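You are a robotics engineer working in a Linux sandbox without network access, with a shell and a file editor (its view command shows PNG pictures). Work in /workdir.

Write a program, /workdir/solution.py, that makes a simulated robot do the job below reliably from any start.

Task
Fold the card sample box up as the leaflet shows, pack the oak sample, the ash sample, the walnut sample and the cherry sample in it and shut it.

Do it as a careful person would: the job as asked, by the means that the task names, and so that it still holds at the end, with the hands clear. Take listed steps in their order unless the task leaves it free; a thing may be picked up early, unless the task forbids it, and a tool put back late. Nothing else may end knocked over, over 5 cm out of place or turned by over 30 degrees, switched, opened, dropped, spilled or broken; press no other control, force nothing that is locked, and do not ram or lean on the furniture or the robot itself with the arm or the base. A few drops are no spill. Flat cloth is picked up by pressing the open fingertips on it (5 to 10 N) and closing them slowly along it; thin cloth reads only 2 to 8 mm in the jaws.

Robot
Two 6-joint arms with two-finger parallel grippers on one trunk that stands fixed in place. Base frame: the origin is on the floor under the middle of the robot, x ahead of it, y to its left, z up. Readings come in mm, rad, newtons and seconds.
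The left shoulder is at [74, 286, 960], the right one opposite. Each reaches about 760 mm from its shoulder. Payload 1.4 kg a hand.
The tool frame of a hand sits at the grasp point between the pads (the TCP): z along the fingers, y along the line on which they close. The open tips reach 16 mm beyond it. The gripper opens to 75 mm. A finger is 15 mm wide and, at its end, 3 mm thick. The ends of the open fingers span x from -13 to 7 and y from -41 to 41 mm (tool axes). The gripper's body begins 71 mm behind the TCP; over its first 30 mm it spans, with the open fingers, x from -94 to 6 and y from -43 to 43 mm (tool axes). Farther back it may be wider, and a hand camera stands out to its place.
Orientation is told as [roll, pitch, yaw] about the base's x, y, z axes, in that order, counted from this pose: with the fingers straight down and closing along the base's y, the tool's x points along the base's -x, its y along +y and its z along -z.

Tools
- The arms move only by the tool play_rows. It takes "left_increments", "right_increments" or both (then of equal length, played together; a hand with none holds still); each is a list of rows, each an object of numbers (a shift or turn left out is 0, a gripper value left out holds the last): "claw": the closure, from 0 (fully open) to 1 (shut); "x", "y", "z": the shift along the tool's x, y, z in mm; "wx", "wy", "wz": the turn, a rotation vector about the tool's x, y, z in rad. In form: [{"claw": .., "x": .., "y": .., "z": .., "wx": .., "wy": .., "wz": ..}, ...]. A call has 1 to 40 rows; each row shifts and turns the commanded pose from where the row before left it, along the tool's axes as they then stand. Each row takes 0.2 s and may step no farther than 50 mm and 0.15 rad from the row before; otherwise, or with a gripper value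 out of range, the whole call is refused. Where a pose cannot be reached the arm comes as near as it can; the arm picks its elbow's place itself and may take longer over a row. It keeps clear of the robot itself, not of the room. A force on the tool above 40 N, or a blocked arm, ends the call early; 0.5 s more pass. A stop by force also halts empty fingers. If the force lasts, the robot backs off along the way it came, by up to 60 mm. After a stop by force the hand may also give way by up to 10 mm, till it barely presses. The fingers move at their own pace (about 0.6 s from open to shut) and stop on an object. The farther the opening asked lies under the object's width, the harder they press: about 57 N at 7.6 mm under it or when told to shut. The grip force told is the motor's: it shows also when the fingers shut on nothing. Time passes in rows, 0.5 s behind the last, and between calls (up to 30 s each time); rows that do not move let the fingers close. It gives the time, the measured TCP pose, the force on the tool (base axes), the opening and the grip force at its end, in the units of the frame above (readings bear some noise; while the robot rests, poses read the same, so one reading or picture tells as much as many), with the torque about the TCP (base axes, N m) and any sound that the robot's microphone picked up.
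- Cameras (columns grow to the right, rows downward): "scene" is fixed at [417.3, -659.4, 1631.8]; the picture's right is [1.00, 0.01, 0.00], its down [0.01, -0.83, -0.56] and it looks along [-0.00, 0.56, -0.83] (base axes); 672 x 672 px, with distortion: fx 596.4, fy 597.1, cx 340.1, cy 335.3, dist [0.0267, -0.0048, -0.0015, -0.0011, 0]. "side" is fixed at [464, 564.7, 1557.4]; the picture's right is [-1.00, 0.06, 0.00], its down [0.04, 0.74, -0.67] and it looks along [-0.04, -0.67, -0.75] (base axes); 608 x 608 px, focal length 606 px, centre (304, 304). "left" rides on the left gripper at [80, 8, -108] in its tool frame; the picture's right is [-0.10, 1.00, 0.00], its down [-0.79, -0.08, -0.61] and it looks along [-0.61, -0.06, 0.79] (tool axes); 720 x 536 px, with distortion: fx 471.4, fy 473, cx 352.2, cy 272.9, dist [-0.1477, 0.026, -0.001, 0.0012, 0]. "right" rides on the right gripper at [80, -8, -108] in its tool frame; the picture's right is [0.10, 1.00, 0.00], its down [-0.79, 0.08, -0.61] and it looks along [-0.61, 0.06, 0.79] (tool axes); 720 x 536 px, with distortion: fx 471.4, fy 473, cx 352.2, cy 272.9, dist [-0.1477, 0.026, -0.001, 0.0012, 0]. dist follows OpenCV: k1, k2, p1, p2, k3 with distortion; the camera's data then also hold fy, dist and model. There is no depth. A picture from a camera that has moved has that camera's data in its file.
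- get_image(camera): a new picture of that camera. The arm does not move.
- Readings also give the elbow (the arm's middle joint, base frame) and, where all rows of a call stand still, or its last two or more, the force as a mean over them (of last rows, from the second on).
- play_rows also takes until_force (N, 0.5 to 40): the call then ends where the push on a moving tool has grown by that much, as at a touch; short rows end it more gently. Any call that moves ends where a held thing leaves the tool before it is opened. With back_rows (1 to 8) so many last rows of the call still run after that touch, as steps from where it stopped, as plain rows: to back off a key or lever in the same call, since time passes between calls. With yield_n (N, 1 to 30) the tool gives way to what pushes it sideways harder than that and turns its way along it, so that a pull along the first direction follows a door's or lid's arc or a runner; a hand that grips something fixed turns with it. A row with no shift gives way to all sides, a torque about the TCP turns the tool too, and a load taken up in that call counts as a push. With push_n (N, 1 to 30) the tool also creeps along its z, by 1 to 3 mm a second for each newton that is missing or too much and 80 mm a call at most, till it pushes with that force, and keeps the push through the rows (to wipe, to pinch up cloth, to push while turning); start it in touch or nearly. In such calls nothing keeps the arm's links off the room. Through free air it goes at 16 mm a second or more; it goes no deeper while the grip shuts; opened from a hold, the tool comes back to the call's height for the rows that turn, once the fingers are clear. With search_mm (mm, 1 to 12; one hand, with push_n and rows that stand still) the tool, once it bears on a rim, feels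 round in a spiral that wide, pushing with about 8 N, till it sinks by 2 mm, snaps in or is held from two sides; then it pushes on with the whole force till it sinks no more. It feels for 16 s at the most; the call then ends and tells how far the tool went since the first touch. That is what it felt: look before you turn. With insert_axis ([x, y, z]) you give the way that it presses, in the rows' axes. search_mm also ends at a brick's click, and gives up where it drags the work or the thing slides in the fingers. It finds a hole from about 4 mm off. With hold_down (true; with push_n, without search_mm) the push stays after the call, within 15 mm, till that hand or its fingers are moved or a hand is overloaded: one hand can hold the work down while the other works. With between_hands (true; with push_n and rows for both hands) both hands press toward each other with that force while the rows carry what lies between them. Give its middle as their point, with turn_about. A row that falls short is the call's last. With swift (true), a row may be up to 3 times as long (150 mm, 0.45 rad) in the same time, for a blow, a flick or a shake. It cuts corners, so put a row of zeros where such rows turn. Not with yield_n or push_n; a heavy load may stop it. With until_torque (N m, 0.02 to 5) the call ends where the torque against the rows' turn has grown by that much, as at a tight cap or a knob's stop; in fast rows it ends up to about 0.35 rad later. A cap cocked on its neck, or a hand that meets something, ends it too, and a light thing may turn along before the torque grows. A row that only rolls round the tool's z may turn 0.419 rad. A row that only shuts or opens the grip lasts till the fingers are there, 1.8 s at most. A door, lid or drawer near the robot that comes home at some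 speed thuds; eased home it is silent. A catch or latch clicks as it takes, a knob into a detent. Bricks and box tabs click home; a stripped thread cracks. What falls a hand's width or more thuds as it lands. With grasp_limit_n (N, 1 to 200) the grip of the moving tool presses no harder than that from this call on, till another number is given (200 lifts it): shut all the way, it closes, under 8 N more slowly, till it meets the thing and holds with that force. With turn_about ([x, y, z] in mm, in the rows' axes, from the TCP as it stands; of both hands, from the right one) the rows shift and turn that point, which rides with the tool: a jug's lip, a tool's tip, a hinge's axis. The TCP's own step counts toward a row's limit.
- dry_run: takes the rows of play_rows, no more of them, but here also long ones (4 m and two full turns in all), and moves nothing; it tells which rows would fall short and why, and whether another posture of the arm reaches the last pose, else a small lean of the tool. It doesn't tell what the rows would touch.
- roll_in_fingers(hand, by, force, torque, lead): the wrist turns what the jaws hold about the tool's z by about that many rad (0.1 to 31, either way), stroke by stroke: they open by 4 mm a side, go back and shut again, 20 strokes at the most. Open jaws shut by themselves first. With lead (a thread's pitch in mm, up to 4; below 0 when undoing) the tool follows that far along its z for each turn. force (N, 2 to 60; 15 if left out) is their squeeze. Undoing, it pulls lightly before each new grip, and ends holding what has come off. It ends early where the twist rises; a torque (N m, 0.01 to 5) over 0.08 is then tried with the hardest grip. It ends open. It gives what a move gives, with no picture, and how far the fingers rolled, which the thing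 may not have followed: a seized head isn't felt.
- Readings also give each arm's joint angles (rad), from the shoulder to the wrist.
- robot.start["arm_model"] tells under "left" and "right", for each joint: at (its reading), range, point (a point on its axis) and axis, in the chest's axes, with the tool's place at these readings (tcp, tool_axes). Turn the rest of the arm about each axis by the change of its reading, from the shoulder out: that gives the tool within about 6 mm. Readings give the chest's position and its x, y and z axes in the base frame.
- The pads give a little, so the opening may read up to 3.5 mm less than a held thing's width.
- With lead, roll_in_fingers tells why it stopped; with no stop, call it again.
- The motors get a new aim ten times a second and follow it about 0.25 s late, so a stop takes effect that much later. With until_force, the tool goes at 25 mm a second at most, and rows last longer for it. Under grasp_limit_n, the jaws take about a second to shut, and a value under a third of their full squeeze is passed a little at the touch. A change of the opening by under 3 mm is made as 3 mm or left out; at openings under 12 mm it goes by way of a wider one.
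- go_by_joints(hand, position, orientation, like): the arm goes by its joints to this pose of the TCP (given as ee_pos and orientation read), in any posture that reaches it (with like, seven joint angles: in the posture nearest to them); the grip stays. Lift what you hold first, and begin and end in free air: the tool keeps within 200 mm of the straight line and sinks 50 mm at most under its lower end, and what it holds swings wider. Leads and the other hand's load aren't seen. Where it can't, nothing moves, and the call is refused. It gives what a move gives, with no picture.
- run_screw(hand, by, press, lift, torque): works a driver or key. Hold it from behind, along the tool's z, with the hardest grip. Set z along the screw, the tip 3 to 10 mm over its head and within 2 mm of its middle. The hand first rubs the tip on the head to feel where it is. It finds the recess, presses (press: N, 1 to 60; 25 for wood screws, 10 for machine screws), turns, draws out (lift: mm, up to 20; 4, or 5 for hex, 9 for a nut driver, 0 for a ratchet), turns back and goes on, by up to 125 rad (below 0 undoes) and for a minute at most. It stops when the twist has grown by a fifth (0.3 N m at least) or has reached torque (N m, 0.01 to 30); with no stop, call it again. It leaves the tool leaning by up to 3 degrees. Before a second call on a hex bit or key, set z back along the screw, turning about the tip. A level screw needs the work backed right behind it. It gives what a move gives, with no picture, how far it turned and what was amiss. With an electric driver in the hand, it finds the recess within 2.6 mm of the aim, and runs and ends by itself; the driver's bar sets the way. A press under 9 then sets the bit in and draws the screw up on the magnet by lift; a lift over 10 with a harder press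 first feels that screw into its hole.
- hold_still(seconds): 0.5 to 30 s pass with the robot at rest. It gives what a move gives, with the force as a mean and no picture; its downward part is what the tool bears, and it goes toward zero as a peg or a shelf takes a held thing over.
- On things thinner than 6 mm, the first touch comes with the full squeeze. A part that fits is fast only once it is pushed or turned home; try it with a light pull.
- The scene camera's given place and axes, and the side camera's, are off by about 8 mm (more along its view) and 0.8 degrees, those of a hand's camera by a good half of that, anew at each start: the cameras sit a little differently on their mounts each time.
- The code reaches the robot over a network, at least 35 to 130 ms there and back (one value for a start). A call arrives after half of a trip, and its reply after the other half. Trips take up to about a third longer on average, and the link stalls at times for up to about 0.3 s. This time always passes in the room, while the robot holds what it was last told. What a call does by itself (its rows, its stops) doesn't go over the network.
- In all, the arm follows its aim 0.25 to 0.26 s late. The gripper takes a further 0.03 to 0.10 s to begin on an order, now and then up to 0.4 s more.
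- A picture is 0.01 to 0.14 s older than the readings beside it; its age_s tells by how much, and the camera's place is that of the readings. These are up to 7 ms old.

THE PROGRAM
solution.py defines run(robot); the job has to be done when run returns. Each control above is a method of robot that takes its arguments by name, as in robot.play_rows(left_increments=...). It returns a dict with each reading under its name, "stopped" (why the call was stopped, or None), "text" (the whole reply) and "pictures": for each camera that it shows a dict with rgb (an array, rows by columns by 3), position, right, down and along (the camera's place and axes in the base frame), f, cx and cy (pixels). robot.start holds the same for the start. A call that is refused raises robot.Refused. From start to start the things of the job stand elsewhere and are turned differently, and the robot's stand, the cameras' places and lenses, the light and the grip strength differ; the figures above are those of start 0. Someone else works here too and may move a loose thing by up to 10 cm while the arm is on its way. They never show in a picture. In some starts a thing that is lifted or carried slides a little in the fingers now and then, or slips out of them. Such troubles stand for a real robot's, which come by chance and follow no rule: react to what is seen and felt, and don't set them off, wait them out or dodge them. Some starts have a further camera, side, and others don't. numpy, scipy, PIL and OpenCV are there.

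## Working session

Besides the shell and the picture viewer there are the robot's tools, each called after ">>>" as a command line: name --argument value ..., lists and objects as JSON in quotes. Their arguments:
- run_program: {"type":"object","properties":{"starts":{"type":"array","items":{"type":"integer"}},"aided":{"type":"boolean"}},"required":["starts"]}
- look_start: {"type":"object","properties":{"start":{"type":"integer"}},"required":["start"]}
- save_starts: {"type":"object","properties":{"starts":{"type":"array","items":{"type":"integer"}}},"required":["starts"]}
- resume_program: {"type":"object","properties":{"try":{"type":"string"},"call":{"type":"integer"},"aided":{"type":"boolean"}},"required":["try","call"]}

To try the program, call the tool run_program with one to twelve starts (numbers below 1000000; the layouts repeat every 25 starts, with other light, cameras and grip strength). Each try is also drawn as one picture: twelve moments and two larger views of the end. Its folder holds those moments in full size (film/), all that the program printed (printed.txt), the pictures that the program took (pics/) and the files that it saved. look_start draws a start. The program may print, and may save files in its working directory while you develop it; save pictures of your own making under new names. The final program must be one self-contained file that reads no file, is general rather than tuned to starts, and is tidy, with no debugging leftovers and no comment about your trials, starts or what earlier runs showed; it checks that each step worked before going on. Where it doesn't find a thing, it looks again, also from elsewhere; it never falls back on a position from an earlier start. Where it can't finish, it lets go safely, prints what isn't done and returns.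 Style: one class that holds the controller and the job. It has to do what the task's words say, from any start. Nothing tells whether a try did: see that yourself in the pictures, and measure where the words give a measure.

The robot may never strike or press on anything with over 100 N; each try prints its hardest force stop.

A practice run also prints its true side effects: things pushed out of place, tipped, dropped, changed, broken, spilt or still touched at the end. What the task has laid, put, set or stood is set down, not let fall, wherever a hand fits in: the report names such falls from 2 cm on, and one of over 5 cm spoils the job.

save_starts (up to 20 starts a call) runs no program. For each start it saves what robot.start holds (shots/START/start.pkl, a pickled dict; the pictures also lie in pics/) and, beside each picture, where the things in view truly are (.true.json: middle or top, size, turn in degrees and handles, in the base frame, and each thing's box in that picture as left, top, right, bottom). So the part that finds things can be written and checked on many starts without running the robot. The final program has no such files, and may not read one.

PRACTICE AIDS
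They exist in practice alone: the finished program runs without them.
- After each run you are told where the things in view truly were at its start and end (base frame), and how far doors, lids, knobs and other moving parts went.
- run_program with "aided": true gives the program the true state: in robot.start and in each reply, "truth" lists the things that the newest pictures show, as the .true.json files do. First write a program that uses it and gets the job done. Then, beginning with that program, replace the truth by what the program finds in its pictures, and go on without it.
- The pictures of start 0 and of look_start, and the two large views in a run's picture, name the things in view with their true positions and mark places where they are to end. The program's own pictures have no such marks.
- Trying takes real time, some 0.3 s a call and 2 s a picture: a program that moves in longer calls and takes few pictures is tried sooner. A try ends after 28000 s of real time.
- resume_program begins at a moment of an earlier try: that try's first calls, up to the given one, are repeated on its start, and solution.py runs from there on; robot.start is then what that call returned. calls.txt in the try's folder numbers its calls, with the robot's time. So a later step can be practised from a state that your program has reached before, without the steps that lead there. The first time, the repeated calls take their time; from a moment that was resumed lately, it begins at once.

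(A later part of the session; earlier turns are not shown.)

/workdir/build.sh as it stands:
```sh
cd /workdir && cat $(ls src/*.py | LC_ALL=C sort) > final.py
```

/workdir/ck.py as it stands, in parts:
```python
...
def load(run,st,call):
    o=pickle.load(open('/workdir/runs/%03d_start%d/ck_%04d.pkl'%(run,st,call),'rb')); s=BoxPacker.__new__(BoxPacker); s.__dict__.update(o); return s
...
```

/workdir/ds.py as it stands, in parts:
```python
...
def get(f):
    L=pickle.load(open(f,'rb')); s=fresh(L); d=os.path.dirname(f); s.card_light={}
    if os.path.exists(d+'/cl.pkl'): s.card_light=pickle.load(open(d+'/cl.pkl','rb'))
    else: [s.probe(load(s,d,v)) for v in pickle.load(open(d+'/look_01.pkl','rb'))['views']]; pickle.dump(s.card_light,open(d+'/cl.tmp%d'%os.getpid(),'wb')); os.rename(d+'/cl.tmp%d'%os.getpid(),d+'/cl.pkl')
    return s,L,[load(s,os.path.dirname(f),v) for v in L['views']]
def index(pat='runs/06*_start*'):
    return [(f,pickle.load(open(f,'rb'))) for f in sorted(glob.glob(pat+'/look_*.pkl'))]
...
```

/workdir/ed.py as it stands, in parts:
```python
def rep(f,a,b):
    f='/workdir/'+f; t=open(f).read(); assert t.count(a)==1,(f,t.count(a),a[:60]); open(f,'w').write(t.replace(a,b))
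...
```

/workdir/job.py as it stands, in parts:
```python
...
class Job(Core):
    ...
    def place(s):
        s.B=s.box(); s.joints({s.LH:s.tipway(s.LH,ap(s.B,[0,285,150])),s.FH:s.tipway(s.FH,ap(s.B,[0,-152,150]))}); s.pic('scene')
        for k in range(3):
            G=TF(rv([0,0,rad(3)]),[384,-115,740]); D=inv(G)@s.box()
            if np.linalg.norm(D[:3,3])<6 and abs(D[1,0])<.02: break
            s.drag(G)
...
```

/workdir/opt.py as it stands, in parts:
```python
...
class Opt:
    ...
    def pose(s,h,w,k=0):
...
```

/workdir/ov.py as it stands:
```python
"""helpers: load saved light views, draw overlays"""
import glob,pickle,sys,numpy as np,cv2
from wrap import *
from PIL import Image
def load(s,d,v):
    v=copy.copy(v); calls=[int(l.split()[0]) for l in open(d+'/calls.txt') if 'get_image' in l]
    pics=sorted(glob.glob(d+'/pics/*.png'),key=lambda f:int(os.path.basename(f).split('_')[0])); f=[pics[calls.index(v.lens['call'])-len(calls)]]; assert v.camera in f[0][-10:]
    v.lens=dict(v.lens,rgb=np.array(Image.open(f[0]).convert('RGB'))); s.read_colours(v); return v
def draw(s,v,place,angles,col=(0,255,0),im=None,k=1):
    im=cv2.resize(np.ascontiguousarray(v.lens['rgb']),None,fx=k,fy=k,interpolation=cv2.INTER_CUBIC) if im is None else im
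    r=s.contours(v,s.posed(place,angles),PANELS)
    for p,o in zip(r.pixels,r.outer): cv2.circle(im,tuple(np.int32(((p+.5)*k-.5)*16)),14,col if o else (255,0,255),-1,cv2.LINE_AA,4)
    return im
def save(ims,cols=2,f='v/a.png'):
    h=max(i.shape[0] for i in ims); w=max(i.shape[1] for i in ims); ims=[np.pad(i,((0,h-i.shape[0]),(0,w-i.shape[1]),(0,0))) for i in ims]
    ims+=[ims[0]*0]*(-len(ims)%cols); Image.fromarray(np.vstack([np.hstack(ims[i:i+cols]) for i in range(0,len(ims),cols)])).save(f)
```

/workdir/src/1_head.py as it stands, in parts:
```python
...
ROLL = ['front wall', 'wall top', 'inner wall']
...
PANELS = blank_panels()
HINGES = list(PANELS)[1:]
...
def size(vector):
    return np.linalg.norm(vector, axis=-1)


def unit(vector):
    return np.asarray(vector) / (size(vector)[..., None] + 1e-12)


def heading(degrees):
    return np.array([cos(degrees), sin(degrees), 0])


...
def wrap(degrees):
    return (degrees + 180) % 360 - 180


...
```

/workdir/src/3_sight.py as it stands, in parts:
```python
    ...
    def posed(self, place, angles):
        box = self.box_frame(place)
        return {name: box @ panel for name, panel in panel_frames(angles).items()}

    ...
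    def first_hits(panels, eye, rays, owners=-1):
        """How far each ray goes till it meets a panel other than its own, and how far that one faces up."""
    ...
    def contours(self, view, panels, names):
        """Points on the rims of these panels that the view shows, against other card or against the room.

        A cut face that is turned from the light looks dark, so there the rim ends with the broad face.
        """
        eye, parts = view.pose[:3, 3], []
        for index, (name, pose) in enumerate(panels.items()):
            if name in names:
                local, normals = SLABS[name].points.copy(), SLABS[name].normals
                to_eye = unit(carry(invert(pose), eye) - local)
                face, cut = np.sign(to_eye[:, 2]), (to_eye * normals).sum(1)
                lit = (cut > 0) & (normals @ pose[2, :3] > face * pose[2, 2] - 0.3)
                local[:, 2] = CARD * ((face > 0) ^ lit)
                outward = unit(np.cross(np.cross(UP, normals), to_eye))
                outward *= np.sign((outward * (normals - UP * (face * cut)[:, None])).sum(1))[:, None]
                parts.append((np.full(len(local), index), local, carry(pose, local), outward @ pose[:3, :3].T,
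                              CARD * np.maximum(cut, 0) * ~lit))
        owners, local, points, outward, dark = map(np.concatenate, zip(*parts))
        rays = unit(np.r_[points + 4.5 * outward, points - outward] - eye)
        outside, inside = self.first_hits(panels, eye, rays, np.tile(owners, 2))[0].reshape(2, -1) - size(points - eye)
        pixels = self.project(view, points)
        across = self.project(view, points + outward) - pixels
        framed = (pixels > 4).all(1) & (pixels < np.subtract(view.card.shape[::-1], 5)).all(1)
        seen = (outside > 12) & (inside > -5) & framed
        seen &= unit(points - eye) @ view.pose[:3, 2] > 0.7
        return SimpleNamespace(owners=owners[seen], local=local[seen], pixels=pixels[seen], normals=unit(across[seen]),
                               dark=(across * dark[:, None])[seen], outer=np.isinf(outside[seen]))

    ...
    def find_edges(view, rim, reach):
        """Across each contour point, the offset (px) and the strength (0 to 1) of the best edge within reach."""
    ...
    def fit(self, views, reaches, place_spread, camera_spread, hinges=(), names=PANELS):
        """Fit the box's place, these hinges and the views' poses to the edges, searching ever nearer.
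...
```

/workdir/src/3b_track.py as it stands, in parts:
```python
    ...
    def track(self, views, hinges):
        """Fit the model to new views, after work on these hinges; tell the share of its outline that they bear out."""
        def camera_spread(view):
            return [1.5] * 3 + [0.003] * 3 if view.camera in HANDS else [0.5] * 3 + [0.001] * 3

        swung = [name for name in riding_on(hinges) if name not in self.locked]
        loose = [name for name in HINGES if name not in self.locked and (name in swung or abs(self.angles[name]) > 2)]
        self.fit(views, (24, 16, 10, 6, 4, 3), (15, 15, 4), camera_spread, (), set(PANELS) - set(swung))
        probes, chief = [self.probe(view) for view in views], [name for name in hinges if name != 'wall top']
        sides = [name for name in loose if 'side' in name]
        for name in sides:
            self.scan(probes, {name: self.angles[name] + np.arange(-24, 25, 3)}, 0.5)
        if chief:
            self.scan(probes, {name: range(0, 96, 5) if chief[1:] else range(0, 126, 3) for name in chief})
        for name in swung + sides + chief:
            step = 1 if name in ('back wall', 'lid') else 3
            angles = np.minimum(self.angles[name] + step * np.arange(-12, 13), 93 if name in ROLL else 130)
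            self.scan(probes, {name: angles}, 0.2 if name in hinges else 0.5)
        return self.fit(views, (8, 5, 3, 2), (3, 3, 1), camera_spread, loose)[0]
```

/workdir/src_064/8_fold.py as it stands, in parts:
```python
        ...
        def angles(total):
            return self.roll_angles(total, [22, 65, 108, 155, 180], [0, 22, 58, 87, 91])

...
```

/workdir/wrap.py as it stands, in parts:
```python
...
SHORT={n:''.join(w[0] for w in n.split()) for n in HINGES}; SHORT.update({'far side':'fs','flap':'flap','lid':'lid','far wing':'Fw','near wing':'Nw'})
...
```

```bash
cd /workdir && grep -H SHARE runs/06[6-9]_*/log.txt runs/07*/log.txt | cut -c1-150; for r in runs/072_* runs/073_*; do python3 - $r <<'E'
import sys
L=[l.split() for l in open(sys.argv[1]+'/calls.txt') if l[0].isdigit()]
n=0;o=[]
for i,l in enumerate(L+[['0','0','s','x']]):
    if l[3]=='get_image': n+=1
    else:
        if n>=6: o.append((L[i-n][0],n))
        n=0
print(sys.argv[1],o)
E
done
```

```text
runs/066_start0/log.txt:1073 break_back> [1,9,1] bw=19 flap=49 | SHARE 0.72 
runs/066_start0/log.txt:1284 shut> [3,11,2] bw=88 lid=95 flap=85 fbe=90 | SHARE 0.68 flap-18 fbe-10 nbe+5
runs/066_start11/log.txt:125 slide> [-50,-40,27]  | SHARE 0.05 ERR [ 25.6  29.8 -24.5] 
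runs/066_start11/log.txt:168 slide> [-51,-15,19]  | SHARE 0.06 ERR [ 43.3   7.7 -17.6] 
runs/066_start11/log.txt:1187 raise_back> [3,6,0] bw=39 | SHARE 0.67 Fw+32 nbe-6
runs/066_start11/log.txt:1215 transfer> [3,6,0]  | SHARE 0.67 Fw+33
runs/066_start11/log.txt:1249 transfer> [3,6,0]  | SHARE 0.68 Fw+33 nbe-6
runs/066_start11/log.txt:1283 transfer> [3,6,0]  | SHARE 0.66 Fw+33 nbe-6
runs/066_start11/log.txt:1312 transfer> [3,6,0]  | SHARE 0.66 Fw+33 nbe-6
runs/066_start11/log.txt:1337 transfer> [3,7,0]  | SHARE 0.67 Fw+31 nbe-6
runs/066_start14/log.txt:1198 shut> [10,8,5] bw=88 lid=95 flap=85 fbe=90 | SHARE 0.70 flap-16 fbe-11
runs/066_start15/log.txt:1035 raise_back> [7,21,1] bw=39 | SHARE 0.71 nbe-6
runs/066_start15/log.txt:1063 transfer> [7,21,1]  | SHARE 0.66 nbe-6
runs/066_start15/log.txt:1092 transfer> [7,21,1]  | SHARE 0.70 nbe-6
runs/066_start15/log.txt:1121 transfer> [7,21,1]  | SHARE 0.70 nbe-6
runs/066_start15/log.txt:1158 transfer> [7,20,1] flap=54 | SHARE 0.70 nbe-6
runs/066_start15/log.txt:1224 shut> [9,16,2] bw=52 lid=53 flap=25 nbe=88 | SHARE 0.72 flap+23 nbe-11
runs/066_start15/log.txt:1280 shut> [15,7,1] flap=20 | SHARE 0.68 flap+9 fbe+5 nbe-9
runs/066_start15/log.txt:1332 shut> [25,-12,2]  | SHARE 0.63 flap+30 nbe-7
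runs/066_start15/log.txt:1383 shut> [34,-50,0]  | SHARE 0.28 ERR [ 0.3 36.5  0.2] bw+50 lid-47 flap+35 nbe-7
runs/066_start15/log.txt:1386 shut> [34,-50,0]  | SHARE 0.67 bw+5 lid-5 flap+29 nbe-9
runs/066_start16/log.txt:1058 raise_back> [8,-4,0] bw=40 | SHARE 0.63 fbe-6 Fw+6
runs/066_start16/log.txt:1090 transfer> [8,-4,0]  | SHARE 0.64 fbe-6 Fw+8 nbe-6
runs/066_start16/log.txt:1120 transfer> [8,-4,0]  | SHARE 0.62 fbe-6 Fw+7 nbe-7
runs/066_start16/log.txt:1147 transfer> [8,-4,0]  | SHARE 0.66 fbe-6 nbe-8
runs/066_start16/log.txt:1175 transfer> [8,-4,0] nbe=89 | SHARE 0.66 fbe-5 nbe-7
runs/066_start16/log.txt:1239 shut> [8,-5,0] bw=88 lid=95 flap=85 | SHARE 0.68 flap-16 fbe-10 nbe-10
runs/066_start30/log.txt:1168 transfer> [7,7,2]  | SHARE 0.70 
runs/066_start30/log.txt:1252 transfer> [7,7,2]  | SHARE 0.70 
runs/066_start30/log.txt:1336 transfer> [7,7,2]  | SHARE 0.70 
runs/066_start30/log.txt:1391 transfer> [7,7,2]  | SHARE 0.68 
runs/066_start30/log.txt:1458 shut> [8,1,1] bw=88 lid=95 flap=85 fbe=89 | SHARE 0.71 lid+6 flap-19 fbe-8 nbe+7
runs/066_start9/log.txt:947 raise_back> [2,2,0] bw=40 nbe=85 | SHARE 0.66 bw-22 lid+28 flap-8 nbe-8
runs/066_start9/log.txt:974 break_back> [1,3,1]  | SHARE 0.67 bw-19 lid+24 flap-8 nbe-9
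runs/066_start9/log.txt:1003 break_back> [0,4,1]  | SHARE 0.71 nbe-8
runs/066_start9/log.txt:1060 transfer> [0,4,1]  | SHARE 0.71 nbe-7
runs/066_start9/log.txt:1087 transfer> [0,4,1]  | SHARE 0.69 ERR [2.1 1.7 0.3] nbe-7
runs/066_start9/log.txt:1116 transfer> [0,4,1]  | SHARE 0.68 flap-5 nbe-8
runs/067_start0/log.txt:1209 shut> [5,4,2] bw=88 lid=94 flap=85 fbe=89 nbe=89 | SHARE 0.70 flap-19 fbe-12 nbe-10
runs/067_start10/log.txt:964 raise_back> [9,2,3] bw=37 nbe=84 | SHARE 0.69 bw-5 lid+6 nbe-6
runs/067_start10/log.txt:990 transfer> [9,2,3]  | SHARE 0.70 nbe-6
runs/067_start10/log.txt:1019 transfer> [9,2,3]  | SHARE 0.70 nbe-6
runs/067_start10/log.txt:1054 transfer> [9,2,3]  | SHARE 0.69 nbe-6
runs/067_start10/log.txt:1082 transfer> [9,2,3]  | SHARE 0.71 nbe-6
runs/067_start10/log.txt:1112 transfer> [9,2,3]  | SHARE 0.72 nbe-6
runs/067_start10/log.txt:1175 shut> [10,-1,3] bw=88 lid=95 flap=85 nbe=89 | SHARE 0.70 flap-15 nbe-9
runs/067_start15/log.txt:1058 transfer> [6,12,0]  | SHARE 0.72 fbe-6 nbe-7
runs/067_start15/log.txt:1219 shut> [6,17,0] bw=88 lid=95 flap=85 fbe=89 nbe=89 | SHARE 0.70 flap-17 fbe-9 Fw+7 nbe-10
runs/067_start27/log.txt:1000 raise_back> [3,2,1] bw=38 fbe=85 | SHARE 0.72 fbe-5 nbe-7
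runs/067_start27/log.txt:1035 transfer> [3,2,1]  | SHARE 0.69 fbe-6 nbe-6
runs/067_start27/log.txt:1067 transfer> [3,2,1]  | SHARE 0.69 fbe-6 nbe-7
runs/067_start27/log.txt:1095 transfer> [3,2,1]  | SHARE 0.70 fbe-6 nbe-7
runs/067_start27/log.txt:1152 transfer> [3,2,1]  | SHARE 0.69 fbe-6 nbe-7
runs/067_start27/log.txt:1216 shut> [2,4,0] bw=88 lid=95 flap=85 fbe=90 nbe=90 | SHARE 0.70 flap-21 fbe-11 nbe-11 Nw-11
runs/067_start30/log.txt:958 break_back> [2,16,2] bw=19 flap=49 fbe=86 | SHARE 0.71 fbe-6 nbe-5
runs/068_start24/log.txt:996 transfer> [0,8,-2]  | SHARE 0.72 fbe-6 nbe-8
runs/068_start24/log.txt:1026 transfer> [0,8,-2]  | SHARE 0.71 fbe-6 nbe-8
runs/068_start24/log.txt:1062 transfer> [0,8,-2]  | SHARE 0.70 fbe-6 nbe-7
runs/068_start24/log.txt:1094 transfer> [0,8,-2]  | SHARE 0.70 fbe-6 nbe-7
runs/068_start24/log.txt:1183 shut> [1,9,-1] bw=88 lid=95 flap=85 | SHARE 0.71 flap-20 fbe-6 nbe-10 Nw-11
runs/068_start28/log.txt:875 raise_back> [-11,7,0] bw=38 | SHARE 0.71 fbe-7 nbe-7
runs/068_start33/log.txt:980 break_back> [-2,-5,2] bw=18 flap=47 fbe=86 | SHARE 0.67 bw-7 lid+9 flap-7
runs/068_start33/log.txt:1017 raise_back> [-2,-5,2] bw=39 lid=3 | SHARE 0.62 bw-8 lid+10
runs/068_start33/log.txt:1020 raise_back> [-2,-5,2]  | SHARE 0.64 bw-8 lid+10 flap-5
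runs/068_start33/log.txt:1047 transfer> [-2,-5,2]  | SHARE 0.66 
runs/068_start33/log.txt:1081 transfer> [-2,-5,2]  | SHARE 0.64 lid+6
runs/068_start33/log.txt:1114 transfer> [-2,-5,2]  | SHARE 0.64 
runs/068_start33/log.txt:1145 transfer> [-2,-5,2]  | SHARE 0.62 
runs/068_start33/log.txt:1148 transfer> [-2,-5,2]  | SHARE 0.62 
runs/068_start33/log.txt:1176 transfer> [-2,-5,2]  | SHARE 0.59 lid+6
runs/068_start33/log.txt:1179 transfer> [-2,-5,2]  | SHARE 0.62 
runs/068_start41/log.txt:932 break_back> [4,-7,-1] bw=19 flap=52 | SHARE 0.71 
runs/068_start41/log.txt:972 raise_back> [4,-7,-1] bw=39 | SHARE 0.62 
runs/068_start41/log.txt:1000 transfer> [4,-7,-1]  | SHARE 0.62 
runs/068_start41/log.txt:1003 transfer> [4,-7,-1]  | SHARE 0.63 
runs/068_start41/log.txt:1032 transfer> [4,-7,-1]  | SHARE 0.61 
runs/068_start41/log.txt:1035 transfer> [4,-7,-1]  | SHARE 0.61 
runs/068_start41/log.txt:1064 transfer> [4,-7,-1]  | SHARE 0.61 
runs/068_start41/log.txt:1067 transfer> [4,-7,-1]  | SHARE 0.62 
runs/068_start41/log.txt:1098 transfer> [4,-7,-1]  | SHARE 0.63 
runs/068_start41/log.txt:1163 shut> [3,-9,-1] bw=88 lid=95 flap=85 fbe=90 | SHARE 0.65 flap-19
runs/072_start101 []
runs/072_start102 []
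runs/072_start104 []
runs/072_start106 []
runs/072_start107 []
runs/072_start112 []
runs/072_start119 []
runs/072_start123 []
runs/073_start200 []
runs/073_start203 []
runs/073_start205 []
runs/073_start208 []
runs/073_start210 []
runs/073_start215 []
runs/073_start216 [('878', 6), ('979', 6)]
runs/073_start222 []
```

```bash
cd /workdir && cat ds.py; ls runs/068_start41/look_*.pkl | tail -14 | tr '\n' ' '; sed -n 140,294p src/1_head.py
```

```text
"""dataset of looks for track()"""
from ov import *
import final
def fresh(L):
    s=final.BoxPacker.__new__(final.BoxPacker); s.mirror=L['mirror']; s.table_colour=L['colour']; s.place,s.angles=L['prior'][0].copy(),dict(L['prior'][1]); s.home=L['home']; s.packed=L['packed']; s.doing=L['doing']; s.samples={}; s.locked={*ROLL,'far side','near side','far front ear','near front ear'} if sum(s.angles[n] for n in ROLL)>255 else set()
    s.rear,s.front=HANDS[::s.mirror]; return s
def get(f):
    L=pickle.load(open(f,'rb')); s=fresh(L); d=os.path.dirname(f); s.card_light={}
    if os.path.exists(d+'/cl.pkl'): s.card_light=pickle.load(open(d+'/cl.pkl','rb'))
    else: [s.probe(load(s,d,v)) for v in pickle.load(open(d+'/look_01.pkl','rb'))['views']]; pickle.dump(s.card_light,open(d+'/cl.tmp%d'%os.getpid(),'wb')); os.rename(d+'/cl.tmp%d'%os.getpid(),d+'/cl.pkl')
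    return s,L,[load(s,os.path.dirname(f),v) for v in L['views']]
def index(pat='runs/06*_start*'):
    return [(f,pickle.load(open(f,'rb'))) for f in sorted(glob.glob(pat+'/look_*.pkl'))]
def show(fs,out='v/a.png',k=1,over=True):
    ims=[]
    for f in fs:
        s,L,vs=get(f)
        for v in vs:
            im=draw(s,v,*L['true']) if over else v.lens['rgb']
            if v.camera=='scene':
                c=s.project(v,s.corners(L['true'][0])).mean(0).astype(int); im=draw(s,v,*L['true'],k=2) if over else cv2.resize(im,None,fx=2,fy=2); im=im[max(0,2*c[1]-268):,max(0,2*c[0]-250):][:536,:500]
            ims.append(im)
    save(ims,3,out)
if __name__=='__main__': show(sys.argv[1:])
runs/068_start41/look_20.pkl runs/068_start41/look_21.pkl runs/068_start41/look_22.pkl runs/068_start41/look_23.pkl runs/068_start41/look_24.pkl runs/068_start41/look_25.pkl runs/068_start41/look_26.pkl runs/068_start41/look_27.pkl runs/068_start41/look_28.pkl runs/068_start41/look_29.pkl runs/068_start41/look_30.pkl runs/068_start41/look_31.pkl runs/068_start41/look_32.pkl runs/068_start41/look_33.pkl def unit(vector):
    return np.asarray(vector) / (size(vector)[..., None] + 1e-12)


def heading(degrees):
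    return np.array([cos(degrees), sin(degrees), 0])


def rotation(vector):
    return cv2.Rodrigues(np.asarray(vector, float))[0]


def turn_of(matrix):
    return Rotation.from_matrix(matrix).as_rotvec()


def frame(axes=np.eye(3), origin=ZERO):
    matrix = np.eye(4)
    matrix[:3, :3], matrix[:3, 3] = axes, origin
    return matrix


def frame_of(axes, origin):
    """The nearest rigid frame to three rounded axes."""
    left, _, right = np.linalg.svd(np.array(axes).T)
    return frame(left @ right, origin)


def nudge(six):
    return frame(rotation(six[3:]), six[:3])


def stand_error(error):
    """The part of an arm's errors that shifts the whole arm and turns it about the chest."""
    return frame(origin=CHEST) @ nudge(error[18:]) @ frame(origin=-CHEST)


def difference(first, second):
    """Shift and turn from one frame to another, in the axes of the first."""
    change = invert(first) @ second
    return np.r_[change[:3, 3], turn_of(change[:3, :3])]


def invert(pose):
    return frame(pose[:3, :3].T, -pose[:3, :3].T @ pose[:3, 3])


def carry(pose, points):
    return np.asarray(points, float) @ pose[:3, :3].T + pose[:3, 3]


def hinge_turn(point, axis, angle):
    turn = rotation(axis * angle)
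    return frame(turn, point - turn @ point)


def tool_pose(point, along, camera_side, at=TIP):
    """The pose with the tool point `at` on `point` and the fingers pointing `along`."""
    z = unit(along)
    x = unit(camera_side - z * (z @ camera_side))
    axes = np.c_[x, np.cross(z, x), z]
    return frame(axes, point - axes @ at)


def thickness(depth):
    """How thick a finger is at this distance from its tip."""
    return np.interp(depth, [0, 26, 50, 63], [2.4, 7, 16.5, 22])


FINGER_EDGES = np.array([(x, y * thickness(depth), TIP[2] - depth) for depth in np.arange(0, 51, 2.5)
                         for x in (6.5, -5 - 0.93 * depth) for y in (1, -1)])


def panel_frames(angles):
    """Where the hinge angles put each panel, in the box frame."""
    frames = {'base': np.eye(4)}
    for name in HINGES:
        parent, pivot, axis, _ = PANELS[name]
        frames[name] = frames[parent] @ hinge_turn(np.r_[pivot, CARD / 2], axis, np.radians(angles.get(name, 0)))
    return frames


def riding_on(hinges):
    """The panels that swing with any of these hinges."""
    names = list(hinges)
    for name in HINGES:
        if PANELS[name].parent in names and name not in names:
            names.append(name)
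    return names


def slab(outline):
    """A panel's corners, its bounding planes, and points along its rim with their outward normals."""
    outline = np.array(outline, float)
    corners = np.array([(u, v, z) for u, v in outline for z in (0, CARD)])
    points, normals = [], []
    for start, end in zip(outline, np.roll(outline, -1, 0)):
        length, along = size(end - start), unit(end - start)
        count = int(length / 5) if length > 8 else 0
        points += [np.r_[start + along * length * (i + 0.5) / count, 0] for i in range(count)]
        normals += [(along[1], -along[0], 0)] * count
    planes = np.unique(ConvexHull(corners).equations.round(5), axis=0)
    return SimpleNamespace(corners=corners, planes=planes, points=np.array(points), normals=np.array(normals))


SLABS = {name: slab(panel.outline) for name, panel in PANELS.items()}


def blend(first, second, part):
    turn = rotation(part * turn_of(first.pose[:3, :3].T @ second.pose[:3, :3]))
    origin, force, at = (a + (b - a) * part for a, b in (
        (first.pose[:3, 3], second.pose[:3, 3]), (first.force, second.force), (first.at, second.at)))
    return Way(frame(first.pose[:3, :3] @ turn, origin), second.gap, force, at, second.free)


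def raised(way, height=0):
    """The same way point higher up and without its force."""
    return Way(frame(origin=height * UP) @ way.pose, way.gap, at=way.at)


def tip_of(way):
    return carry(way.pose, TIP)


def at_least(way, level):
    """The same way point with its tip no lower than this level."""
    return raised(way, max(0, level - tip_of(way)[2]))


def wrap(degrees):
    return (degrees + 180) % 360 - 180


class BoxPacker:
    """The controller of both arms, the sight of the cameras, and the job itself."""

    def __init__(self, robot):
        self.robot = robot
        self.troubles = (RuntimeError, ValueError, robot.Refused)
        self.reading = robot.start
        self.arms = {hand: self.read_arm(hand) for hand in HANDS}
        self.fixed_cameras = {name: np.eye(4) for name in robot.start['pictures'] if name not in HANDS}
        self.table_colour, self.card_light = {}, {}
        self.sightings = []
        self.mirror = 1
        self.front, self.rear = HANDS
        self.place = self.home = self.bench = np.zeros(3)
        self.angles = dict.fromkeys(HINGES, 0.0)
        self.locked, self.clicks = {}, 0
        self.table_edge = 0.0
        self.holder = self.held = None
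        self.way_back = {}
        self.samples = {}
        self.packed = set()
        self.doing = 'looking for the box'
```

```bash
cd /workdir && cat ov.py | head -30; cat > ag.py <<'E'
"""python3 ag.py RUN:START/LOOK ... : draw agreeing (green) / disagreeing (red) outer contour points after track"""
from ds import *
def detail(s,vs):
    out=[]
    P=s.posed(s.place,s.angles)
    for v in vs:
        rim=s.contours(v,P,PANELS); off,st=s.find_edges(v,rim,2)
        within=tuple(np.int32(rim.pixels[:,::-1]-3*rim.normals[:,::-1]).T)
        outer=rim.outer&(abs(v.card[within])>0.4); ok=outer&(st>0.3)&(abs(off)<1.5)
        out.append((rim,outer,ok,v.card[within]))
    return out
if __name__=='__main__':
    ims=[]
    for a in sys.argv[1:]:
        r,rest=a.split(':'); st,n=rest.split('/'); s,L,vs=get(f'runs/{r}_start{st}/look_{n}.pkl')
        sh=s.track(vs,L['hinges']); print(a,L['act'],'%.2f'%sh,{SHORT[n]:(round(x),round(L['true'][1][n])) for n,x in s.angles.items() if abs(x-L['true'][1][n])>2})
        for v,(rim,outer,ok,c) in zip(vs,detail(s,vs)):
            print('  ',v.camera,ok.sum(),outer.sum(),'notcard',(outer&(c<0)).sum(),{SHORT.get(n,n):'%d/%d'%((ok&(rim.owners==i)).sum(),(outer&(rim.owners==i)).sum()) for i,n in enumerate(PANELS) if (outer&(rim.owners==i)).any()})
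            k=2; im=cv2.resize(v.lens['rgb'],None,fx=k,fy=k).copy()
            for p,o,g in zip(rim.pixels,outer,ok):
                cv2.circle(im,tuple(np.int32(k*p+.5)),2 if o else 1,(0,255,0) if g else (255,0,0) if o else (0,0,255),-1)
            c=(k*rim.pixels.mean(0)).astype(int); ims.append(im[max(0,c[1]-400):,max(0,c[0]-330):][:800,:660])
    save(ims,3)
E
python3 ag.py 068:41/28
```

```text
"""helpers: load saved light views, draw overlays"""
import glob,pickle,sys,numpy as np,cv2
from wrap import *
from PIL import Image
def load(s,d,v):
    v=copy.copy(v); calls=[int(l.split()[0]) for l in open(d+'/calls.txt') if 'get_image' in l]
    pics=sorted(glob.glob(d+'/pics/*.png'),key=lambda f:int(os.path.basename(f).split('_')[0])); f=[pics[calls.index(v.lens['call'])-len(calls)]]; assert v.camera in f[0][-10:]
    v.lens=dict(v.lens,rgb=np.array(Image.open(f[0]).convert('RGB'))); s.read_colours(v); return v
def draw(s,v,place,angles,col=(0,255,0),im=None,k=1):
    im=cv2.resize(np.ascontiguousarray(v.lens['rgb']),None,fx=k,fy=k,interpolation=cv2.INTER_CUBIC) if im is None else im
    r=s.contours(v,s.posed(place,angles),PANELS)
    for p,o in zip(r.pixels,r.outer): cv2.circle(im,tuple(np.int32(((p+.5)*k-.5)*16)),14,col if o else (255,0,255),-1,cv2.LINE_AA,4)
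    return im
def save(ims,cols=2,f='v/a.png'):
    h=max(i.shape[0] for i in ims); w=max(i.shape[1] for i in ims); ims=[np.pad(i,((0,h-i.shape[0]),(0,w-i.shape[1]),(0,0))) for i in ims]
    ims+=[ims[0]*0]*(-len(ims)%cols); Image.fromarray(np.vstack([np.hstack(ims[i:i+cols]) for i in range(0,len(ims),cols)])).save(f)
068:41/28 transfer 0.61 {'bw': (36, 39), 'lid': (3, 0), 'flap': (50, 52), 'fbe': (88, 85), 'nbe': (90, 87)}
   left 113 215 notcard 36 {'base': '10/36', 'fw': '33/54', 'bw': '2/3', 'lid': '2/6', 'flap': '0/12', 'fs': '9/22', 'fbe': '0/1', 'Fw': '7/25', 'ns': '29/30', 'nbe': '1/3', 'Nw': '20/23'}
   right 125 189 notcard 5 {'fw': '1/2', 'wt': '35/35', 'iw': '0/35', 'lid': '18/20', 'flap': '20/32', 'fs': '5/7', 'ffe': '0/2', 'Fw': '2/2', 'ns': '29/29', 'nfe': '0/3', 'nbe': '1/1', 'Nw': '14/21'}
   scene 124 179 notcard 18 {'base': '2/2', 'fw': '22/22', 'wt': '22/22', 'iw': '3/24', 'bw': '2/2', 'lid': '11/26', 'flap': '8/11', 'fs': '0/5', 'ffe': '0/2', 'Fw': '11/11', 'ns': '35/38', 'nfe': '0/4', 'nbe': '4/6', 'Nw': '4/4'}
```

View /workdir/v/a.png

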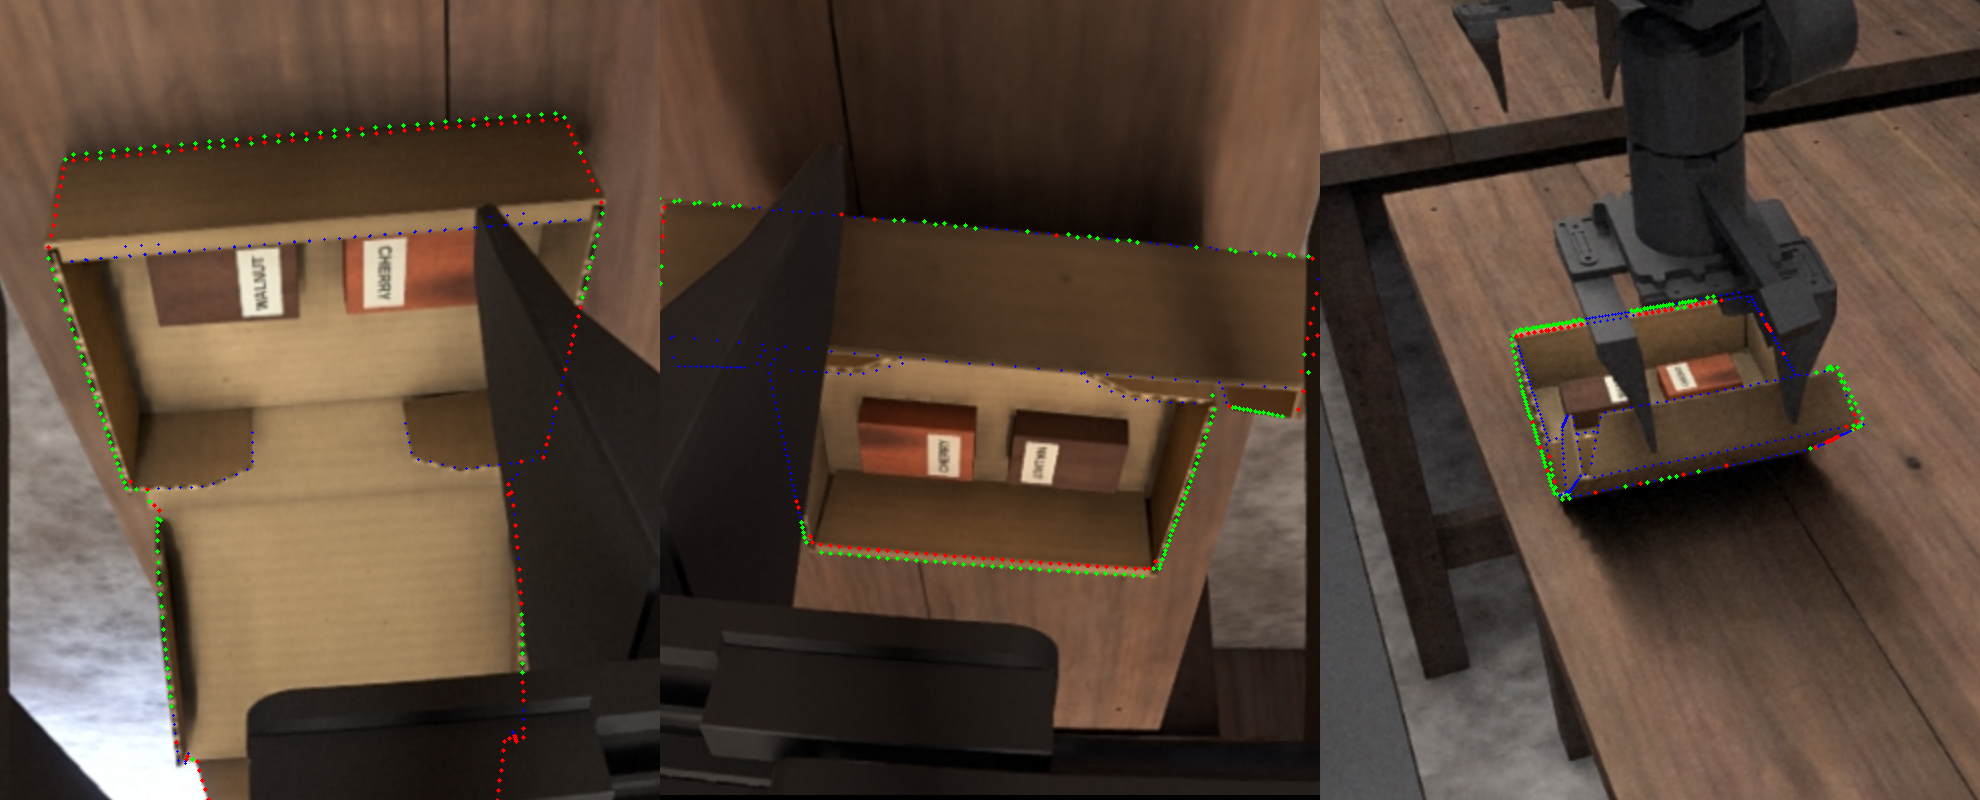

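```bash
cd /workdir && nproc && cat > pts.py <<'E'
"""collect per-point data of right and wrong fits"""
from ds import *
from multiprocessing import Pool
def detail(s,vs):
    P=s.posed(s.place,s.angles); out=[]
    for k,v in enumerate(vs):
        rim=s.contours(v,P,PANELS); off,st=s.find_edges(v,rim,2)
        w=tuple(np.int32(rim.pixels[:,::-1]-3*rim.normals[:,::-1]).T)
        F=np.array(list(P.values())); pts=np.einsum('nij,nj->ni',F[rim.owners,:3,:3],rim.local)+F[rim.owners,:3,3]
        eye=v.pose[:3,3]; d=size(pts-eye)[:,None]
        outw=rim.normals[:,:1]*v.pose[:3,0]+rim.normals[:,1:]*v.pose[:3,1]
        near=[np.isinf(s.first_hits(P,eye,unit(pts+m*outw-eye),rim.owners)[0]) for m in (1.,1.5,2.)]
        out.append(np.c_[np.full(len(off),k),rim.owners,rim.outer,np.array(near).T,(st>0.3)&(abs(off)<1.5),v.card[w],v.colour[w]][rim.outer])
    return np.vstack(out).astype(np.float32)
def one(a):
    f,seed=a; s,L,vs=get(f); p,A=L['true']
    if seed:
        g=np.random.default_rng(seed); d=g.uniform(20,90); s.place=s.place+np.r_[d*heading(g.uniform(0,360))[:2],g.normal()*8*(seed%2)]
    try: r=s.track(vs,L['hinges'])
    except Exception as e: return None
    return dict(f=f,seed=seed,act=L['act'],err=np.r_[(s.place-p)[:2],wrap(s.place[2]-p[2])],share=r,pts=detail(s,vs),ang={n:s.angles[n]-A[n] for n in HINGES})
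if __name__=='__main__':
    X=[(f,L) for f,L in index('runs/06[678]_start*') if size(L['true'][0][:2]-L['prior'][0][:2])<20]
    late=[f for f,L in X if L['act'] in('fold_wing','fold_flap','break_back','raise_back','transfer','shut')]; early=[f for f,L in X if f not in late]
    J=[(f,0) for f in late[::2]+early[::6]]+[(f,i+1) for i,f in enumerate(late[1::3]+early[1::8])]
    print(len(X),len(J),flush=True)
    pickle.dump([r for r in Pool(2).map(one,J,1) if r],open('pts.pkl','wb'))
E
time python3 pts.py
```

```text
2
799 372
real	6m34.764s
user	12m57.651s
sys	0m1.382s
```

```bash
cd /workdir && cat > pt2.py <<'E'
import pickle,numpy as np
np.set_printoptions(precision=2,suppress=True,linewidth=200)
R=pickle.load(open('pts.pkl','rb'))
good=[r for r in R if np.hypot(*r['err'][:2])<3.5 and abs(r['err'][2])<1.2]; bad=[r for r in R if np.hypot(*r['err'][:2])>6 or abs(r['err'][2])>2.5]
print(len(R),len(good),len(bad))
def met(r,near,light,warm=-9):
    k,own,outer,n1,n15,n2,ok,card,ye,wa,li=r['pts'].T
    m=np.ones(len(k),bool) if near is None else (n1,n15,n2)[near]>0
    m&=(card>.4)|((card<-.4)&(li>light)&(wa>warm))
    return (m&(ok>0)).sum()/max(m.sum(),60)
for near in (None,0,1,2):
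    for light,warm in ((-9,-9),(-.8,-9),(-.5,-9),(-9,-.12),(-.8,-.12),(9,9)):
        g=np.array([met(r,near,light,warm) for r in good]); b=np.array([met(r,near,light,warm) for r in bad])
        print(near,light,warm,'good',np.percentile(g,[0,2,10,50]),'bad',np.percentile(b,[50,90,98,100]))
print([(r['f'][5:-4],r['act'],r['err'].round(),round(r['share'],2)) for r in sorted(bad,key=lambda r:-r['share'])[:6]])
for nm,S in(('good',good),('bad',bad)):
    P=np.vstack([r['pts'] for r in S]); P=P[P[:,7]<-.4]
    for k in (0,1,2): Q=P[P[:,0]==k]; print(nm,k,len(Q),'warm',np.percentile(Q[:,9],[5,25,50,75,95]),'light',np.percentile(Q[:,10],[5,25,50,75,95]))
E
python3 pt2.py
```

```text
372 286 86
None -9 -9 good [0.61 0.62 0.69 0.79] bad [0.18 0.34 0.45 0.54]
None -0.8 -9 good [0.64 0.67 0.73 0.82] bad [0.18 0.37 0.49 0.54]
None -0.5 -9 good [0.67 0.68 0.73 0.82] bad [0.18 0.37 0.49 0.55]
None -9 -0.12 good [0.64 0.65 0.72 0.81] bad [0.18 0.35 0.48 0.54]
None -0.8 -0.12 good [0.65 0.67 0.73 0.82] bad [0.18 0.37 0.49 0.55]
None 9 9 good [0.68 0.69 0.74 0.83] bad [0.28 0.47 0.52 0.55]
0 -9 -9 good [0.66 0.75 0.83 0.89] bad [0.19 0.4  0.48 0.62]
0 -0.8 -9 good [0.69 0.82 0.87 0.93] bad [0.2  0.43 0.51 0.63]
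0 -0.5 -9 good [0.74 0.85 0.88 0.93] bad [0.2  0.44 0.52 0.63]
0 -9 -0.12 good [0.68 0.79 0.86 0.92] bad [0.2  0.42 0.52 0.62]
0 -0.8 -0.12 good [0.69 0.83 0.87 0.93] bad [0.2  0.44 0.53 0.63]
0 9 9 good [0.85 0.86 0.89 0.93] bad [0.3  0.56 0.62 0.64]
1 -9 -9 good [0.67 0.75 0.83 0.89] bad [0.19 0.4  0.47 0.6 ]
1 -0.8 -9 good [0.7  0.83 0.87 0.93] bad [0.2  0.44 0.51 0.62]
1 -0.5 -9 good [0.76 0.85 0.87 0.93] bad [0.2  0.44 0.52 0.62]
1 -9 -0.12 good [0.69 0.79 0.86 0.92] bad [0.2  0.43 0.52 0.61]
1 -0.8 -0.12 good [0.71 0.83 0.87 0.93] bad [0.2  0.44 0.52 0.62]
1 9 9 good [0.85 0.86 0.88 0.93] bad [0.29 0.54 0.61 0.63]
2 -9 -9 good [0.68 0.75 0.83 0.88] bad [0.19 0.38 0.47 0.61]
2 -0.8 -9 good [0.71 0.82 0.86 0.92] bad [0.2  0.43 0.51 0.62]
2 -0.5 -9 good [0.76 0.84 0.87 0.93] bad [0.2  0.43 0.52 0.62]
2 -9 -0.12 good [0.69 0.79 0.86 0.92] bad [0.2  0.41 0.52 0.61]
2 -0.8 -0.12 good [0.71 0.83 0.87 0.92] bad [0.2  0.43 0.52 0.62]
2 9 9 good [0.84 0.86 0.88 0.93] bad [0.29 0.54 0.61 0.63]
[('067_start10/look_34', 'shut', array([-57.,  -6.,   1.]), np.float64(0.52)), ('067_start27/look_28', 'transfer', array([-20.,  -1.,  -0.]), np.float64(0.48)), ('067_start30/look_21', 'pinch', array([-12.,  -3.,  -3.]), np.float64(0.43)), ('066_start16/look_31', 'shut', array([28., -4., -0.]), np.float64(0.4)), ('067_start30/look_28', 'transfer', array([-40.,  -4.,   0.]), np.float64(0.38)), ('066_start11/look_41', 'shut', array([32.,  2., -0.]), np.float64(0.38))]
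good 0 4788 warm [-0.23 -0.21 -0.18 -0.12  0.02] light [-1.36 -1.14 -1.01 -0.91 -0.64]
good 1 2681 warm [-0.24 -0.21 -0.17 -0.05  0.09] light [-1.29 -1.08 -0.95 -0.83 -0.43]
good 2 1081 warm [-0.22 -0.17 -0.11 -0.    0.25] light [-1.35 -1.05 -0.89 -0.63  0.03]
bad 0 5387 warm [-0.21 -0.02  0.01  0.03  0.08] light [-1.21 -0.27 -0.05  0.04  0.15]
bad 1 5126 warm [-0.2  -0.02  0.    0.03  0.06] light [-1.08 -0.18 -0.02  0.09  0.2 ]
bad 2 7453 warm [-0.14 -0.03 -0.01  0.01  0.05] light [-1.06 -0.1   0.01  0.08  0.16]
```

```bash
cd /workdir && cp -r src src_072 && cat > cmpv.py <<'E'
"""python3 cmpv.py OUT : track on the logged looks, store errors"""
from ds import *
from multiprocessing import Pool
def one(f):
    s,L,vs=get(f); p,A=L['true']; r=s.track(vs,L['hinges'])
    return f,L['act'],np.r_[(s.place-p)[:2],wrap(s.place[2]-p[2])],{n:s.angles[n]-A[n] for n in HINGES},r,A,L['hinges']
if __name__=='__main__':
    X=[f for f,L in index('runs/06[78]_start*') if size(L['true'][0][:2]-L['prior'][0][:2])<20]
    pickle.dump(Pool(2).map(one,X,1),open(sys.argv[1],'wb'))
E
time python3 cmpv.py cmp_old.pkl
```

```text
real	8m54.287s
user	17m27.021s
sys	0m2.618s
```

```bash
cd /workdir && python3 - <<'E'
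from ed import *
rep('src/3_sight.py','''        rays = unit(np.r_[points + 4.5 * outward, points - outward] - eye)
        outside, inside = self.first_hits(panels, eye, rays, np.tile(owners, 2))[0].reshape(2, -1) - size(points - eye)
''','''        rays = unit(np.concatenate([points + aside * outward for aside in (4.5, 1.5, -1)]) - eye)
        beyond = self.first_hits(panels, eye, rays, np.tile(owners, 3))[0].reshape(3, -1) - size(points - eye)
        outside, inside = beyond[:2].min(0), beyond[2]
''')
rep('src/3b_track.py','''        return self.fit(views, (8, 5, 3, 2), (3, 3, 1), camera_spread, loose)[0]
''','''        self.fit(views, (8, 5, 3, 2), (3, 3, 1), camera_spread, loose)
        return self.agreement(views)

    def agreement(self, views):
        """The share of the model's outline that lies on an edge, leaving out what the robot may hide."""
        panels, agreeing = self.posed(self.place, self.angles), []
        for view in views:
            rim = self.contours(view, panels, PANELS)
            offset, strength = self.find_edges(view, rim, 2)
            on_card = view.card[tuple(np.int32(rim.pixels[:, ::-1] - 3 * rim.normals[:, ::-1]).T)] > 0.4
            agreeing.extend(((strength > 0.3) & (abs(offset) < 1.5))[rim.outer & on_card])
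        return sum(agreeing) / max(len(agreeing), 150)
''')
E
sh build.sh && (time python3 cmpv.py cmp_new.pkl) 2>&1 | grep real
```

```text
Still running in the background as job /tmp/bash_jobs.1000/d36a11910057 (pid 30166).
```

```bash
cd /workdir && cat > cmp2.py <<'E'
import pickle,sys,numpy as np
np.set_printoptions(precision=2,suppress=True,linewidth=200)
from wrap import SHORT,ROLL
D=[pickle.load(open(f,'rb')) for f in sys.argv[1:]]
for a in sorted({r[1] for r in D[0]}):
    for R in D:
        Q=[r for r in R if r[1]==a]; E=np.array([r[2] for r in Q])
        h=[r[3][n] for r in Q for n in r[6] if n not in('wall top','inner wall')] or [0]
        print('%-11s'%a,len(Q),'rms',np.sqrt((E**2).mean(0)),'max',abs(E).max(0),'share %.2f..%.2f'%(min(r[4] for r in Q),max(r[4] for r in Q)),'hinge rms %.1f max %.0f'%(np.sqrt(np.mean(np.square(h))),np.max(np.abs(h))))
R=pickle.load(open('pts.pkl','rb'))
for nm,S in (('good',[r for r in R if np.hypot(*r['err'][:2])<3.5]),('bad',[r for r in R if np.hypot(*r['err'][:2])>6])):
    print(nm,np.percentile([((r['pts'][:,4]>0)&(r['pts'][:,7]>.4)).sum() for r in S],[0,2,10,50,100]))
E
python3 cmp2.py cmp_old.pkl cmp_new.pkl
```

```text
Traceback (most recent call last):
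  File "/workdir/cmp2.py", line 4, in <module>
    D=[pickle.load(open(f,'rb')) for f in sys.argv[1:]]
                   ~~~~^^^^^^^^
FileNotFoundError: [Errno 2] No such file or directory: 'cmp_new.pkl'
```

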